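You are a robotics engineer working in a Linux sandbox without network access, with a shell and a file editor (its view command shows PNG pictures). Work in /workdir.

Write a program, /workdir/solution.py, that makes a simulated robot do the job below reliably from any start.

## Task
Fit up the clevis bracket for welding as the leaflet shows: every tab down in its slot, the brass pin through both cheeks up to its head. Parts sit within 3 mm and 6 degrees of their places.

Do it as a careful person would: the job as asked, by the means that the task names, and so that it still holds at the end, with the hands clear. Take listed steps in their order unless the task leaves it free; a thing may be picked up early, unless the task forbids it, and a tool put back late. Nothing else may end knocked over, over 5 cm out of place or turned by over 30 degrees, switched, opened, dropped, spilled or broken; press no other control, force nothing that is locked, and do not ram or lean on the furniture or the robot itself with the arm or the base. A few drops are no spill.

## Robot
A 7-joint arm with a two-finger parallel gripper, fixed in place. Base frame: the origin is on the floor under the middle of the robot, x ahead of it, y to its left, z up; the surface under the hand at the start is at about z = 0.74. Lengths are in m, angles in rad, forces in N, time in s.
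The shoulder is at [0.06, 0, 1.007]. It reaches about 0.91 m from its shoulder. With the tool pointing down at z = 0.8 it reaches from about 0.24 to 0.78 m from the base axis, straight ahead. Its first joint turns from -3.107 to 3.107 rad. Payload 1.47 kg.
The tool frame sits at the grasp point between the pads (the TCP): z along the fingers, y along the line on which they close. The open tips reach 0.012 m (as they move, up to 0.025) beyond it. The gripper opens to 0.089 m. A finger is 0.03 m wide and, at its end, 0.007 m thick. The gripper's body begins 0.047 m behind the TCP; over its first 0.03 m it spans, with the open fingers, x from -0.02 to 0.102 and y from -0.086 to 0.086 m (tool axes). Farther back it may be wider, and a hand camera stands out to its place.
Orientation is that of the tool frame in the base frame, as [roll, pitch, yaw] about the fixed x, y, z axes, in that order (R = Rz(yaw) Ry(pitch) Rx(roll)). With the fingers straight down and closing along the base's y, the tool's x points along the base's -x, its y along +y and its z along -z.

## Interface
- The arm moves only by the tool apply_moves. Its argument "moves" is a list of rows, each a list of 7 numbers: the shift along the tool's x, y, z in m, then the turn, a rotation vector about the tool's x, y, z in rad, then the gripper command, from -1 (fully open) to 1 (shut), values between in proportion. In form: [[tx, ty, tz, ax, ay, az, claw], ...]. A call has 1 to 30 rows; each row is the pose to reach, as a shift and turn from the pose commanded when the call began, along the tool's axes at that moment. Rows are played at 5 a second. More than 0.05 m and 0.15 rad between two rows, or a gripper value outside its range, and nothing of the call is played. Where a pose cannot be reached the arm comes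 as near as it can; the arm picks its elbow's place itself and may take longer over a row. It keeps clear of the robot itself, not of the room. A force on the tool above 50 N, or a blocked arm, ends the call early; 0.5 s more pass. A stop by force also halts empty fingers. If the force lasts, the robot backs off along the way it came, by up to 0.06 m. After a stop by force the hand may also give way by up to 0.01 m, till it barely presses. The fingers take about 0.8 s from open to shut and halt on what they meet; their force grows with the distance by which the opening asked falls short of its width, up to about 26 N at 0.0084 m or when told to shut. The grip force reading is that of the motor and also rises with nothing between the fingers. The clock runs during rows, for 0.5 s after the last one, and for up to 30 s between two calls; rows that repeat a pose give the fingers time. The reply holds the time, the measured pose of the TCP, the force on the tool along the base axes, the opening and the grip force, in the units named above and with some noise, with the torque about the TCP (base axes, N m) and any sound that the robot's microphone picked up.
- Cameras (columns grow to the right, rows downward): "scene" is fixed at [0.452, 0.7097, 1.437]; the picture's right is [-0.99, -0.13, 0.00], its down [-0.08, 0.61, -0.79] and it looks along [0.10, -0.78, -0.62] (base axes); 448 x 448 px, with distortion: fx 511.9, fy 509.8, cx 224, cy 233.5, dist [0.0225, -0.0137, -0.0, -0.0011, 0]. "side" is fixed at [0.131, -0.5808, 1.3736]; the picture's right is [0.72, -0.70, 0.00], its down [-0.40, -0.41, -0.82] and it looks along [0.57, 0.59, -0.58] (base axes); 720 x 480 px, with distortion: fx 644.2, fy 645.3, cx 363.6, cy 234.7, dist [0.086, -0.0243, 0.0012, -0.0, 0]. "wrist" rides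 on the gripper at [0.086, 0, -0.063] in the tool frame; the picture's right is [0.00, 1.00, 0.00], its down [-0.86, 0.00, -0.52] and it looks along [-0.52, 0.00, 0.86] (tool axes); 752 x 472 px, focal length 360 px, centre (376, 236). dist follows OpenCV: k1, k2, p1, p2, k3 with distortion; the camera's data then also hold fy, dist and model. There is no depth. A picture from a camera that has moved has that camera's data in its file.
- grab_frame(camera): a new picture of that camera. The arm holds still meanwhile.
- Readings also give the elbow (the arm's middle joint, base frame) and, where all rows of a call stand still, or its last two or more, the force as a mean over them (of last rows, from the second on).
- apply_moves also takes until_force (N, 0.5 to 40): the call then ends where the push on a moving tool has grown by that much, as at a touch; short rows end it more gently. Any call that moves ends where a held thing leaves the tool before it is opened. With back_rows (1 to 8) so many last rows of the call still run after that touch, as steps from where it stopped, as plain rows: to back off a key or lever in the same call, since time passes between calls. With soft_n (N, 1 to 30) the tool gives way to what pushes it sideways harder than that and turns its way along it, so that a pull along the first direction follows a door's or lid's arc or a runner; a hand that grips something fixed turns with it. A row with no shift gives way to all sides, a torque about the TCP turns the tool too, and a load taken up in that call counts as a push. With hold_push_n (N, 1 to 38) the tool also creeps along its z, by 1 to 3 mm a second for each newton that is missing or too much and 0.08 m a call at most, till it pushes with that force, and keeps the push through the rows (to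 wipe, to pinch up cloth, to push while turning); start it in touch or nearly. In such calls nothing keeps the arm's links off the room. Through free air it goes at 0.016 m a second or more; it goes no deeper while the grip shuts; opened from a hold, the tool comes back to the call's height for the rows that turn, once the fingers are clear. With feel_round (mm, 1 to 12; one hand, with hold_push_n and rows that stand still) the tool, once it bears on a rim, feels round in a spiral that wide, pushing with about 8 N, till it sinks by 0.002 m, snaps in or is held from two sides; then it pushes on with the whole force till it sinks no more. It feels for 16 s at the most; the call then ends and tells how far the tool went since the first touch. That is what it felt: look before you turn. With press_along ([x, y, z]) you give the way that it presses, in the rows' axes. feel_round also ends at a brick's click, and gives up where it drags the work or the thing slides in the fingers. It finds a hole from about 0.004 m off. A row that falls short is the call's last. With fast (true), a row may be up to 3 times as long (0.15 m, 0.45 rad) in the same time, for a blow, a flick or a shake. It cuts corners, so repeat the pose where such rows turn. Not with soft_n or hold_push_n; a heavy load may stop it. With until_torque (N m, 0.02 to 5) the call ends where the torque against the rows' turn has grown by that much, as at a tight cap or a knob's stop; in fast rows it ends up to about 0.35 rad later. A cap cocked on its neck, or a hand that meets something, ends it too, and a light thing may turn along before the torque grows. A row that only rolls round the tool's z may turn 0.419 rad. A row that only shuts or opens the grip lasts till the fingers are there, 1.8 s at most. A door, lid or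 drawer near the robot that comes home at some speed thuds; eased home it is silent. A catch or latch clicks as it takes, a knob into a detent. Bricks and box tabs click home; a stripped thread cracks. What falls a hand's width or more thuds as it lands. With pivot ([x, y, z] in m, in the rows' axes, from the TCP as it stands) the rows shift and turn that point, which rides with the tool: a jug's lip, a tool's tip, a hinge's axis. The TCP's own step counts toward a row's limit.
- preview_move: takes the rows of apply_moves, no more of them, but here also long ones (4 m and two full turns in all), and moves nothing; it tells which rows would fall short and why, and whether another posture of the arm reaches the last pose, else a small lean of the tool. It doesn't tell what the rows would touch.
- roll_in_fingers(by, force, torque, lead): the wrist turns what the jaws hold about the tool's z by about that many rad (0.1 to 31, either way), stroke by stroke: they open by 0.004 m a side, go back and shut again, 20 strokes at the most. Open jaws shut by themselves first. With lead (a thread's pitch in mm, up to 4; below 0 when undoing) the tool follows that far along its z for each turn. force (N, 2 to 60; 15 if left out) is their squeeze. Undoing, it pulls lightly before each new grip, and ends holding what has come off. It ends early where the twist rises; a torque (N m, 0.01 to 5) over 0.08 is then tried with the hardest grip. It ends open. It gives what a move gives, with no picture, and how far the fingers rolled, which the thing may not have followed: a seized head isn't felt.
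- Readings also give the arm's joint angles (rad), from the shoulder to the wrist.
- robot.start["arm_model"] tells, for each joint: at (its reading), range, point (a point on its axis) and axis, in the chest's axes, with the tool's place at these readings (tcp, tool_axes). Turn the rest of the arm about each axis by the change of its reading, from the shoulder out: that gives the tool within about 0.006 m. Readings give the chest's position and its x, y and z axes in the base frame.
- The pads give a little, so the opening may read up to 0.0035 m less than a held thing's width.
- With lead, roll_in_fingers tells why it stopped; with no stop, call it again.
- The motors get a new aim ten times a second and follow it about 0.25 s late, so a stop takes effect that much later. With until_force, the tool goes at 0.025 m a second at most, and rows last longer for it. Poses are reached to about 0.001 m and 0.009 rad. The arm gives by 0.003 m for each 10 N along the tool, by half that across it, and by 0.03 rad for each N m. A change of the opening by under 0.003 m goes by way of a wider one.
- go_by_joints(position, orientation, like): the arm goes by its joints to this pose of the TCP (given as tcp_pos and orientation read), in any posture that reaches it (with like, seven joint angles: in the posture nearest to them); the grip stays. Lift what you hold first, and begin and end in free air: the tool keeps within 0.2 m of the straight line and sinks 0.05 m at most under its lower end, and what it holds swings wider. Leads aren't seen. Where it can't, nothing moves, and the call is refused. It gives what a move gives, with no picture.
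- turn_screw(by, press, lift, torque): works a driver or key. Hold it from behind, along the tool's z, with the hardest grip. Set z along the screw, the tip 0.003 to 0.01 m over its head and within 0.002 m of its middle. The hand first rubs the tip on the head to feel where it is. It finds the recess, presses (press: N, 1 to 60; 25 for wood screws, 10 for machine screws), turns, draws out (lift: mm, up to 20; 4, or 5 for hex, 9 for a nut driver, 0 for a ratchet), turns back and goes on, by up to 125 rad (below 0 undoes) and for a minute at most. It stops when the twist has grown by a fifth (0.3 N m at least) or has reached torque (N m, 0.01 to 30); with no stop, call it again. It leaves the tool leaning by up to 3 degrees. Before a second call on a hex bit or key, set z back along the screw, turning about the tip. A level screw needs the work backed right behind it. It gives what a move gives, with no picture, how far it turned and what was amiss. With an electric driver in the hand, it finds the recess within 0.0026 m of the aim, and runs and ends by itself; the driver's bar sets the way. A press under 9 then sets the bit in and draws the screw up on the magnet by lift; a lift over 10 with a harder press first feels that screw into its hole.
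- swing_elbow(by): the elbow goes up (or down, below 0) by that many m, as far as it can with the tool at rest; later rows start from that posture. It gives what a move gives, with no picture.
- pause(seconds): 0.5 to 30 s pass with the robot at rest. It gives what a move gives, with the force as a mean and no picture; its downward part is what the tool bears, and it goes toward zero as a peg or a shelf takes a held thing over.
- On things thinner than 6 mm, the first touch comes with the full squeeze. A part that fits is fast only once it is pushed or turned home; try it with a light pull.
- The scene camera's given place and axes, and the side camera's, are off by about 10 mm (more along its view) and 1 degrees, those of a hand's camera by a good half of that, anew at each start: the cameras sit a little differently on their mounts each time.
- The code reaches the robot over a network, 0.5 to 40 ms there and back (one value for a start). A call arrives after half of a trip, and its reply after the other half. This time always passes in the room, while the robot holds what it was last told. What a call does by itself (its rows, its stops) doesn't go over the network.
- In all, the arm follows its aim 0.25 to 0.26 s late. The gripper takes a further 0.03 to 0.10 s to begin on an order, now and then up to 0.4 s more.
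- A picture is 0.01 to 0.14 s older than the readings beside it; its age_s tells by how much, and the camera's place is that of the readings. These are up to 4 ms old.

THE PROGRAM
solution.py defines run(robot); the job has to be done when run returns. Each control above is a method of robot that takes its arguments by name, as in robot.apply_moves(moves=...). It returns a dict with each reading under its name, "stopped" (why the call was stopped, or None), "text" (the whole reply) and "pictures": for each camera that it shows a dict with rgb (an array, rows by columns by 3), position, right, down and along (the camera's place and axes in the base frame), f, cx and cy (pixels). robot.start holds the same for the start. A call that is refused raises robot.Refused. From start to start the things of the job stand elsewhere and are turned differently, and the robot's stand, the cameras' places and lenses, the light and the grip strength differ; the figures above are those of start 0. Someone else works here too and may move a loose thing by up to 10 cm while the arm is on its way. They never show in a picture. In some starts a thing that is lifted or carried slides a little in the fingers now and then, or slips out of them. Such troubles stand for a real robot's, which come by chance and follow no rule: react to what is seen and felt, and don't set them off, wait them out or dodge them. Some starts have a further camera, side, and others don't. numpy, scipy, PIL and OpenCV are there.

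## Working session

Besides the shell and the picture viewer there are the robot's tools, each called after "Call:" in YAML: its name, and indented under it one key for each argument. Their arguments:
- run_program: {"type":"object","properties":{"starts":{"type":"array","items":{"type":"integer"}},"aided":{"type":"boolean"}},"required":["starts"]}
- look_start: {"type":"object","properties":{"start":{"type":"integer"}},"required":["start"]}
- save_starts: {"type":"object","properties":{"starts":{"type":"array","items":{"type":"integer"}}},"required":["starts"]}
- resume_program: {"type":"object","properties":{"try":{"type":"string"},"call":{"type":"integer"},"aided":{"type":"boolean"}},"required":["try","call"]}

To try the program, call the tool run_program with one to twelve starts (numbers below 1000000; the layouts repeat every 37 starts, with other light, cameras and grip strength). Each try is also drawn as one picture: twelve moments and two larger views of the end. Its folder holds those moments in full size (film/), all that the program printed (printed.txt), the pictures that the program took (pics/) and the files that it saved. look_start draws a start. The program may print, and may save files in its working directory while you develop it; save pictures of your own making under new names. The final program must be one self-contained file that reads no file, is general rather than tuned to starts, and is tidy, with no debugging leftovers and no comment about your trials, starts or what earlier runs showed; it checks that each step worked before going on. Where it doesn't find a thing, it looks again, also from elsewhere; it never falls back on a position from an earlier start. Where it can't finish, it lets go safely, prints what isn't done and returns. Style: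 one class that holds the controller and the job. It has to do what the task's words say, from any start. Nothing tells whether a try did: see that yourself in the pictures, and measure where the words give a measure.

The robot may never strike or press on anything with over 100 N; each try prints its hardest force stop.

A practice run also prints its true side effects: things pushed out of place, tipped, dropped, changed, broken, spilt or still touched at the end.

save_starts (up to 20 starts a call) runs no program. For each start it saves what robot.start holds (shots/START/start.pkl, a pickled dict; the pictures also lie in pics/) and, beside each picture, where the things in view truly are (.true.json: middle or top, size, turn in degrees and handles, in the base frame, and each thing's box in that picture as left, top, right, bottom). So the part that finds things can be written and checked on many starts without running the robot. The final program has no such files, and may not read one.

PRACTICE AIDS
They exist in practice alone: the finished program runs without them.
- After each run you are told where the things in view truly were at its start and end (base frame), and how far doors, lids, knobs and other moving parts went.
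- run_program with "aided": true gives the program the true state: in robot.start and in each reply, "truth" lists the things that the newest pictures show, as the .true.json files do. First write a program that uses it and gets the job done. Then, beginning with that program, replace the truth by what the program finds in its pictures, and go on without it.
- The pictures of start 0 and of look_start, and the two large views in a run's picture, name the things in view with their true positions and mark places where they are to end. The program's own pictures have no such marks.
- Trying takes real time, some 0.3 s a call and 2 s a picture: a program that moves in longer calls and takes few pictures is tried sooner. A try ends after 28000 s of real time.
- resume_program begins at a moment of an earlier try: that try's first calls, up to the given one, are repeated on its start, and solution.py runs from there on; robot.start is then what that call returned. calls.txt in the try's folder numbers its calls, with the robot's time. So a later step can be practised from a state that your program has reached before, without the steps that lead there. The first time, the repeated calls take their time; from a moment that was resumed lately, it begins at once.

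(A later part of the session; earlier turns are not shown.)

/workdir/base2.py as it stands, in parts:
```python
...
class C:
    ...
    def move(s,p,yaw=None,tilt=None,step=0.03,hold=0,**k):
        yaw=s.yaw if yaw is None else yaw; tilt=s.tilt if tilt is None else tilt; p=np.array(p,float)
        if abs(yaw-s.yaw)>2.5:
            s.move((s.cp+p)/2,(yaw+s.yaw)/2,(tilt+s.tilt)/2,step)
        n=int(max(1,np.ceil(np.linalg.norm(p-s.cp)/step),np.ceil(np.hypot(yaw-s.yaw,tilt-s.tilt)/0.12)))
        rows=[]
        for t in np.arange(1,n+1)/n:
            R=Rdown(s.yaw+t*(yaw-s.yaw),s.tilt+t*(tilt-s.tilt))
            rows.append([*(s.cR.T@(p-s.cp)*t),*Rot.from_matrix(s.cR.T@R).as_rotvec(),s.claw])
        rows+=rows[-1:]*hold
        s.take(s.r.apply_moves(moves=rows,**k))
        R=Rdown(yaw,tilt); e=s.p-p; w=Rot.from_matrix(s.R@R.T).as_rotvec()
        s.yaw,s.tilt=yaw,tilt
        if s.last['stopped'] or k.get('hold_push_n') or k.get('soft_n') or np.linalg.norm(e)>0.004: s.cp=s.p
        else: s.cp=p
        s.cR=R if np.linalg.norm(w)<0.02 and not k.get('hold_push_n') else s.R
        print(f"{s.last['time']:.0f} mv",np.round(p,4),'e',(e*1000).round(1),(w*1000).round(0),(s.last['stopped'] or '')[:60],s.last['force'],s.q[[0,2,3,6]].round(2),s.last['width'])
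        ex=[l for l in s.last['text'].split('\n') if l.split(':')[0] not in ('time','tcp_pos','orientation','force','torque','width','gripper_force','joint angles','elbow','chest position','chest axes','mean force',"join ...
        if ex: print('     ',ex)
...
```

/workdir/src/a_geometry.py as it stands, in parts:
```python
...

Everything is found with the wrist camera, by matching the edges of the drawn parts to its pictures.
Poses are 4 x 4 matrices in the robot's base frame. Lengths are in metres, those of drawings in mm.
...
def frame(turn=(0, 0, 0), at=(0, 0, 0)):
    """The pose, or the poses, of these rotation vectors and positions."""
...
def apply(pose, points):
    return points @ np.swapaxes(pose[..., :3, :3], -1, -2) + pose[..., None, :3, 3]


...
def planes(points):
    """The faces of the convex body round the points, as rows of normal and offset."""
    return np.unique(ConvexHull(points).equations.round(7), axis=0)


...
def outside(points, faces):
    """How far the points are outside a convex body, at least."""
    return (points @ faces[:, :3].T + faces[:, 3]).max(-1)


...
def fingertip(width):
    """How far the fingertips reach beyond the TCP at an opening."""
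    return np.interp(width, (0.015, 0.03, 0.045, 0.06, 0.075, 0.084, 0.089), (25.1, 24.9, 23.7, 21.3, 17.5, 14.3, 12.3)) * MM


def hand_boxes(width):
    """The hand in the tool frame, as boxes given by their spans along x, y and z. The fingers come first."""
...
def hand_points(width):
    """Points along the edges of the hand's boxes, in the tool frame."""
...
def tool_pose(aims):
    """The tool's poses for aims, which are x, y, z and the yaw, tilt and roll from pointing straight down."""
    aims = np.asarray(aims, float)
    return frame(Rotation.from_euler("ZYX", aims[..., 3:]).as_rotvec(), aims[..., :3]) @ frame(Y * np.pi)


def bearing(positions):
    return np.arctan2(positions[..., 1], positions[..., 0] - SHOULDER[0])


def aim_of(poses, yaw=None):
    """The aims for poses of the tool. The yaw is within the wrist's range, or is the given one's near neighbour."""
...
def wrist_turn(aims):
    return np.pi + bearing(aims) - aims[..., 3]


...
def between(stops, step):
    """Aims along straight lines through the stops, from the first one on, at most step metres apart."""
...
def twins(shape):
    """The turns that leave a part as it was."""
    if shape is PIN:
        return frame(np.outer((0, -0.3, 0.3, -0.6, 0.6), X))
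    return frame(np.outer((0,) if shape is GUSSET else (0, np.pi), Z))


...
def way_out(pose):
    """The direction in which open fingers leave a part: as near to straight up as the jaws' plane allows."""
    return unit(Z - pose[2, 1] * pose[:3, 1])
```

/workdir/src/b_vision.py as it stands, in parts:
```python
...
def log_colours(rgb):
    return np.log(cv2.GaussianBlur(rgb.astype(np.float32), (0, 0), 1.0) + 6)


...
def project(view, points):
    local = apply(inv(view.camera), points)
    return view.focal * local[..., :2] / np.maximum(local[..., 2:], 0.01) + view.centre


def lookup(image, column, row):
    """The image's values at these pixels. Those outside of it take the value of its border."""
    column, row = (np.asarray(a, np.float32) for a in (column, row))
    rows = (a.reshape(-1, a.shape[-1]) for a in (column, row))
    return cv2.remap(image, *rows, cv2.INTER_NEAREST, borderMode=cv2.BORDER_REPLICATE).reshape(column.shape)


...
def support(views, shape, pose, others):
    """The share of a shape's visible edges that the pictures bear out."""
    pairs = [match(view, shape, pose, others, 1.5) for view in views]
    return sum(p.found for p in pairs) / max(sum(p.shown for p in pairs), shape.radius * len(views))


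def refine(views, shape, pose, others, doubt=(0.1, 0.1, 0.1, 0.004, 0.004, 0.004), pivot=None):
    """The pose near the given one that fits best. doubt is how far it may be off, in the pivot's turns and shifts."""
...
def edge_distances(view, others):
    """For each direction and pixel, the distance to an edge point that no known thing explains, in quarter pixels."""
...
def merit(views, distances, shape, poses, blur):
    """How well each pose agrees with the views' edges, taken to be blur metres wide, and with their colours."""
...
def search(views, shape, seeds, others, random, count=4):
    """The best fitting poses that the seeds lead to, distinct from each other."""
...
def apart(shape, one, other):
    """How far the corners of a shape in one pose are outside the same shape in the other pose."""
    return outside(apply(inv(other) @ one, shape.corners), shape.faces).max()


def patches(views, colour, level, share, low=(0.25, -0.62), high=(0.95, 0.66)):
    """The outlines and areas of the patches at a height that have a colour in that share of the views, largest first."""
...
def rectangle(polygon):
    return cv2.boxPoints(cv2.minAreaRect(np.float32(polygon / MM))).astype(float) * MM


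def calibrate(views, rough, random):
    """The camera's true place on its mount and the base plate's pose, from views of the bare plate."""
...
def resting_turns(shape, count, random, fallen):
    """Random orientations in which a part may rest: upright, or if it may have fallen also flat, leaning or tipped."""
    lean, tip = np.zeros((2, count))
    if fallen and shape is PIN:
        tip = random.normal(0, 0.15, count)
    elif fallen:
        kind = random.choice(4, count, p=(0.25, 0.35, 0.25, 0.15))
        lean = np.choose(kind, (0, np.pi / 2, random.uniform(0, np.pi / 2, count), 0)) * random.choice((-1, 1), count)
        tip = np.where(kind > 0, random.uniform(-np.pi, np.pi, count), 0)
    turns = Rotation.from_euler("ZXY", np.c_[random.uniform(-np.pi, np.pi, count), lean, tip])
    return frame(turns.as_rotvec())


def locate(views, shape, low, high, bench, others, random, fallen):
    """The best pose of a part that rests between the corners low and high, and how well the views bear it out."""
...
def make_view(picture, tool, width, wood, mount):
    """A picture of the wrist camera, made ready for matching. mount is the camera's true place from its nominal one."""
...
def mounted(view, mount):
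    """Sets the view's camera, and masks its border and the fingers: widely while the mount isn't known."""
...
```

```bash
cd /workdir && cat > src/c_job.py <<'E'


# Keeping clear

def obstacle(faces, corners):
    return Record(faces=faces, low=corners.min(0) - 0.01, high=corners.max(0) + 0.01, points=corners)


def block(polygon, low, high, shear=(0, 0)):
    """The obstacle between two heights over a polygon, with its top shifted by shear."""
    corners = np.r_[np.insert(polygon, 2, low, axis=1), np.insert(polygon + shear, 2, high, axis=1)]
    return obstacle(planes(corners), corners)


def bulk(shape, pose):
    return obstacle(shape.faces @ inv(pose), apply(pose, np.r_[shape.corners, shape.coarse.at]))


def clearance(tools, width, obstacles, load=np.zeros((0, 3))):
    """How far the hand and the points of its load stay from the obstacles in these poses, up to 0.01 m."""
    cloud = apply(tools, np.r_[hand_points(width), load]).reshape(-1, 3)
    boxes = hand_boxes(width)
    least = 0.01
    for thing in obstacles:
        near = cloud[((cloud > thing.low) & (cloud < thing.high)).all(1)]
        least = outside(near, thing.faces).min(initial=least)
        local = apply(inv(tools), thing.points).reshape(-1, 1, 3)
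        local = local[(np.abs(local[:, 0]) < 0.13).all(1)]
        least = (np.abs(local - boxes.mean(2)) - np.ptp(boxes, axis=2) / 2).max(2).min(initial=least)
    return least


def vantage(target, yaw, back, side, height, tilt=0, roll=0):
    """The aim that puts the camera at a height over the target, that far back from it and to its side."""
    aim = np.r_[0, 0, 0, yaw, tilt, roll]
    aim[:3] = target + frame(Z * yaw)[:3, :3] @ (-back, side, height) - tool_pose(aim)[:3, :3] @ CAMERA
    return reachable(aim)


# The job

def slot(shape, x, y, z, degrees):
    """A part's place on the base plate, from where its foot or its point belongs."""
    return Record(shape=shape, pose=frame(Z * np.radians(degrees), np.array((x, y, z)) * MM) @ frame(at=-shape.foot))


SLOTS = [slot(WEB, 0, 0, -9, 90), slot(CHEEK, 0, -22, -9, 0), slot(CHEEK, 0, 22, -9, 0),
         *(slot(GUSSET, x, side * 45.5, -9, side * 90) for side in (1, -1) for x in (28, -28)),
         slot(PIN, 0, 50, 50, 90)]
SEATED = 2 * MM
SLOW = 0.015
ATTEMPTS = 30


class FitUp:
    """Moves the arm, keeps track of the parts and fits them up. A step that fails raises RuntimeError."""

    def __init__(self, robot):
        self.robot = robot
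        self.random = np.random.default_rng(0)
        self.bench = 0.74
        self.wood = self.mount = self.base = self.held = self.hold = None
        self.parts = [Record(shape=s.shape, pose=None, lost=True, handled=False) for s in SLOTS]
        self.fixtures, self.failed = [], []
        self.sweeps = 0
        self.opening = OPEN
        self.read(robot.start)
        self.aim = aim_of(self.tool)

    # Moving

    def read(self, reply):
        self.tool = frame(Rotation.from_euler("xyz", reply["orientation"]).as_rotvec(), reply["tcp_pos"])
        self.width = reply["width"]

    def follow(self, aims, **options):
        """Plays the aims as rows, and tells whether the tool got to their end."""
        for some in np.array_split(aims, (len(aims) + 21) // 22):
            steps = inv(tool_pose(self.aim)) @ tool_pose(some)
            claw = np.full(len(some), 1 - 2 * self.opening / OPEN)
            rows = np.c_[steps[:, :3, 3], Rotation.from_matrix(steps[:, :3, :3]).as_rotvec(), claw]
            reply = self.robot.apply_moves(moves=rows.tolist(), **options)
            self.read(reply)
            self.aim, reached = some[-1].copy(), aim_of(self.tool, some[-1, 3])
            astray = norm(reached[3:] - self.aim[3:]) > 0.04 or "hold_push_n" in options
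            short = astray or reply["stopped"] or norm(reached[:3] - self.aim[:3]) > 0.008
            if short:
                self.aim = reached if astray else np.r_[reached[:3], self.aim[3:]]
            if self.held:
                self.held.pose = self.tool @ self.hold.pose
                if self.width < self.hold.width / 2 or "left the tool" in (reply["stopped"] or ""):
                    part, self.held = self.held, None
                    part.lost = True
                    raise RuntimeError(f"the {part.shape.name} slipped out of the fingers")
            if short:
                return False
        return True

    def shift(self, by, force):
        """Moves the tool straight on, gently, until it is there or meets that force."""
        return self.follow(between([self.aim, self.aim + np.r_[by, 0, 0, 0]], 0.01), until_force=force)

    def align(self, position):
        """Takes out the error with which the arm follows its aim."""
        for _ in range(3):
            error = position - self.tool[:3, 3]
            if norm(error) > 0.005:
                raise RuntimeError("the hand didn't get to where it should be")
            if norm(error * (1, 1, 0.5)) < 0.5 * MM:
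                break
            self.follow(np.tile(self.aim + np.r_[0.8 * error, 0, 0, 0], (2, 1)))

    def grip(self, opening):
        self.opening = opening
        self.follow(np.tile(self.aim, (3, 1)))

    def travel(self, goal):
        """Goes up, over and down to an aim, by the lowest way that is clear of all that is known."""
        load, vias = np.zeros((0, 3)), [None]
        if self.held:
            load = bulk(self.held.shape, self.hold.pose).points
            load = np.r_[load, load - 0.012 * self.tool[2, :3]]
            vias += list(apply(self.base.pose, box((-0.14,), (-0.135, 0.135), (0,)))[:, :2])
        width, obstacles = max(self.width, self.opening), self.obstacles(self.held)
        for rise, via in product(np.arange(0, 0.3, 0.015), vias):
            corners = [self.aim, goal] if via is None else [self.aim, np.r_[via, (self.aim + goal)[2:] / 2], goal]
            level = max(self.aim[2], goal[2]) + rise
            stops = [reachable(np.r_[corner[:2], level, corner[3:]]) for corner in corners]
            if clearance(tool_pose(between(stops, 0.008)), width, obstacles, load) > 0.008:
                aims = between([self.aim, *stops, goal], SLOW if self.held else 0.035)
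                if not self.follow(np.r_[aims, [goal, goal]]):
                    raise RuntimeError("the arm stopped on its way")
                return
        raise RuntimeError("no way is clear")

    def stand_by(self):
        """Brings the hand high above the near part of the bench, and the arm into its plain upright posture."""
        place = np.array([0.48, np.clip(self.aim[1], -0.25, 0.25), self.bench + 0.27])
        swing = bearing(place)
        goal = np.r_[place, np.clip(self.aim[3], swing + np.pi / 2, swing + 3 * np.pi / 2), 0, 0]
        if self.base:
            self.travel(goal)
        orientation = Rotation.from_matrix(tool_pose(goal)[:3, :3]).as_euler("xyz")
        self.read(self.robot.go_by_joints(position=place.tolist(), orientation=orientation.tolist(),
                                          like=[swing, 0.1, 0, 1.8, 0, 1.3, wrist_turn(goal)]))
        self.aim = goal

    # Looking

    def others(self, part=None):
        return [self.base] + [other for other in self.parts if other is not part and not other.lost]

    def obstacles(self, part=None):
        return self.fixtures + [bulk(other.shape, other.pose) for other in self.others(part)[1:]]

    def shoot(self):
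        return self.robot.grab_frame(camera="wrist")["pictures"]["wrist"], self.tool, self.width

    def look(self):
        return make_view(*self.shoot(), self.wood, self.mount)

    def tour(self, aims):
        """Views from all of the aims, beginning at the end that suits the hand."""
        if norm(aims[-1] - self.aim) < norm(aims[0] - self.aim):
            aims = aims[::-1]
        shots = []
        for aim in aims:
            self.travel(aim)
            shots.append(self.shoot())
        if self.wood is None:
            self.wood = np.median([log_colours(picture["rgb"][:260:3, 200:550:3]) for picture, _, _ in shots], (0, 1, 2))
        return [make_view(*shot, self.wood, self.mount) for shot in shots]

    def sweep(self):
        """Views of the whole bench, each time with the hand turned the other way round."""
        self.sweeps += 1
        yaw = np.pi / 2 if self.sweeps % 2 else 3 * np.pi / 2
        return self.tour([reachable(np.array([0.5 + 0.1 * (k % 2), y, self.bench + 0.3, yaw, 0, 0]))
                          for k, y in enumerate(np.linspace(-0.42, 0.42, 8))])

    def look_at(self, pose, wide=False):
        """Views of a place from several sides."""
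        target = np.r_[pose[:2, 3], self.bench]
        spots = [(0.5, 0.10, 0.02, 0.215), (0.5, 0.03, 0.11, 0.215), (1.5, 0.10, -0.02, 0.215)]
        if wide:
            spots = [(0.5, 0.15, 0, 0.27), (0.5, 0.06, 0.1, 0.27), (1, 0.1, 0, 0.27), (1.5, 0.06, -0.1, 0.27),
                     (1.5, 0.15, 0, 0.27)]
        return self.tour([vantage(target, bearing(target) + turn * np.pi, *rest) for turn, *rest in spots])

    def set_up(self):
        """Finds the jig, measures the camera's mount and the base plate, and maps the bench and the parts."""
        self.wood = None
        survey = self.sweep()
        jigs = [polygon for polygon, area in patches(survey, "jig", self.bench + 0.008, 0.3) if 0.01 < area < 0.04]
        if not jigs:
            raise RuntimeError("the jig wasn't found")
        corners = rectangle(jigs[0])
        length = max(np.diff(corners[:3], axis=0), key=norm)
        rough = frame(Z * np.arctan(-length[0] / length[1]), np.r_[corners.mean(0), self.bench + 0.018])
        poses = ((0.25, 0.3, 0), (0.5, 0, 0.3), (0.75, 0.55, 0), (1.25, 0, 0), (1.5, 0.3, -0.3), (1.75, 0.55, 0))
        views = self.tour([vantage(rough[:3, 3], turn * np.pi, 0.2 * np.tan(0.33 - tilt), -0.2 * np.tan(roll), 0.2, tilt, roll)
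                           for turn, tilt, roll in poses])
        measured = calibrate(views, rough, self.random)
        if measured is None:
            raise RuntimeError("the base plate wasn't found on the jig")
        self.mount, self.base = measured[0], Record(shape=BASE, pose=measured[1])
        self.bench = self.base.pose[2, 3] - 0.018
        survey = [mounted(view, self.mount) for view in survey]
        self.map_fixtures(survey)
        self.identify(survey)

    def map_fixtures(self, survey):
        """Notes what the hand must keep clear of. Whatever parts rest on is taken a little low, to get under them."""
        floor, middle = self.bench - 1.7 * MM, self.base.pose[:2, 3]
        self.fixtures = [block(box((0, 1.2), (-1, 1)), 0, floor),
                         block(apply(self.base.pose, BASE.corners)[:, :2], floor, floor + 0.018)]
        self.fixtures += [block(polygon, floor, floor + 0.011)
                          for polygon, area in patches(survey, "fixture", self.bench + 0.011, 0.35) if area > 5e-4]
        behind = patches(survey, "steel", self.bench, 1, middle + (0.1, -0.35), middle + (0.5, 0.35))
        self.fixtures += [block(polygon, floor, floor + 0.27, (0.17, 0)) for polygon, area in behind if area > 0.01]

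    def spots(self, survey, colour, level):
        """The outlines of the patches on the bench that may be a part which isn't known yet."""
        low, high = self.base.pose[:2, 3] + [(-0.25, -0.45), (0.2, 0.45)]
        known = np.array([other.pose[:2, 3] for other in self.others()])
        return [polygon for polygon, area in patches(survey, colour, self.bench + level, 1, low, high)
                if 5e-5 < area < 0.008 and norm(known - polygon.mean(0), axis=1).min() > 0.025]

    def identify(self, survey):
        """Gives each part the pose of the patch that it fits best."""
        finds = []
        for colour, shapes in (("steel", (WEB, CHEEK, GUSSET)), ("brass", (PIN,))):
            for polygon in self.spots(survey, colour, 0.025):
                middle = np.r_[polygon.mean(0), self.bench + 0.025]
                views = sorted((view for view in survey if lookup(view.free, *project(view, middle[None]).T)[0]),
                               key=lambda view: norm(view.camera[:3, 3] - middle))[:3]
                span = polygon.min(0) - 0.005, polygon.max(0) + 0.005
                fits = [(*locate(views, shape, *span, self.bench, [self.base], self.random, False), shape)
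                        for shape in shapes if views]
                finds += sorted(fits, key=lambda fit: fit[1])[-1:]
        for pose, score, shape in sorted(finds, key=lambda fit: -fit[1]):
            part = next((part for part in self.parts if part.lost and part.shape is shape), None)
            if part and score > 0.4 and not overlaps(shape, pose, self.others()):
                part.pose, part.lost = pose, False

    def confirm(self, part, views):
        """Measures a part near to where it is thought to be, and tells whether the views show it there."""
        shape, others = part.shape, self.others(part)
        spread = self.random.normal(size=(3000, 6)) * (0.08, 0.08, 0.08, 0.004, 0.004, 0.004)
        starts = [part.pose, *search(views, shape, part.pose @ frame(spread[:, :3], spread[:, 3:]), others, self.random, 2)]
        pose, score = best_fit(views, shape, starts, others)
        part.lost = score < (0.35 if shape is PIN else 0.5)
        if not part.lost:
            part.pose = pose
        return not part.lost

    def places(self, part):
        """Where to look for a lost part: round its last place, on the base plate, then wherever something lies."""
        last = self.base.pose if part.pose is None else part.pose
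        yield last
        if norm(last[:2, 3] - self.base.pose[:2, 3]) > 0.05:
            yield self.base.pose
        survey = self.sweep()
        middles = [polygon.mean(0) for level in (0.025, 0.005) for polygon in self.spots(survey, part.shape.colour, level)]
        for middle in sorted(middles, key=lambda middle: norm(middle - last[:2, 3]))[:4]:
            yield frame(at=np.r_[middle, self.bench])

    def find(self, part):
        """Measures a part's pose from close by. If it isn't where it was, it is searched for, fallen or not."""
        if not part.lost and self.confirm(part, self.look_at(part.pose)):
            return
        last = part.pose
        for place in self.places(part):
            views = self.look_at(place, wide=True)
            pose, score = locate(views, part.shape, place[:2, 3] - 0.12, place[:2, 3] + 0.12, self.bench,
                                 self.others(part), self.random, True)
            if score > 0.3:
                part.pose, part.lost = pose, False
                if self.confirm(part, self.look_at(pose)):
                    return
                part.pose = last
        raise RuntimeError(f"the {part.shape.name} wasn't found")

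    def has_slid(self, part):
        """Looks at the part between the fingers. If it has slid, the hold is corrected."""
        view, others = self.look(), self.others(part)
        pads = self.tool @ frame(at=Z * (fingertip(self.width) - 0.01))
        turn, across, down = box(np.linspace(-0.5, 0.5, 21), np.linspace(-6, 6, 7), np.linspace(-3, 24, 19)).T
        sink = way_out(self.tool) @ -self.tool[:3, :3]
        slides = frame(np.outer(turn, Y), (np.outer(down, sink) + np.outer(across, np.cross(Y, sink))) * MM)
        seeds = pads @ slides @ inv(pads) @ part.pose
        scores = merit([view], [edge_distances(view, others)], part.shape, seeds, MM)
        scores -= 0.3 * np.abs(turn) + 0.01 * np.abs(across)
        doubt = (0.003, 0.02, 0.003, 0.001, 0.0003, 0.003)
        kept, moved = (refine([view], part.shape, pose, others, doubt, pads) for pose in (part.pose, seeds[scores.argmax()]))
        if support([view], part.shape, moved, others) > support([view], part.shape, kept, others) + 0.08:
            kept = moved
        if apart(part.shape, kept, part.pose) < 1.5 * MM:
            return False
        self.hold.pose, part.pose = inv(self.tool) @ kept, kept
        return True

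    # Planning

    def occupant(self, place):
        """The part that sits in a slot, if any."""
        return next((part for part in self.others(self.held)[1:] if part.shape is place.shape
                     and apart(part.shape, part.pose, self.base.pose @ place.pose) < SEATED), None)

    def targets(self, part, place):
        """Where the part may go, with a cost for each: into its slot, else upright or flat onto the bare bench."""
        shape = part.shape
        poses, costs = [], []
        if place:
            goal = self.base.pose @ place.pose
            if shape is PIN:
                goal = goal @ frame(X * np.arctan2(part.pose[2, 1], part.pose[2, 2])) @ frame(X * 0)
            poses += list(goal @ twins(shape))
            costs += [0] * len(poses)
        return poses, costs
E
echo
```

```text
(no output)
```

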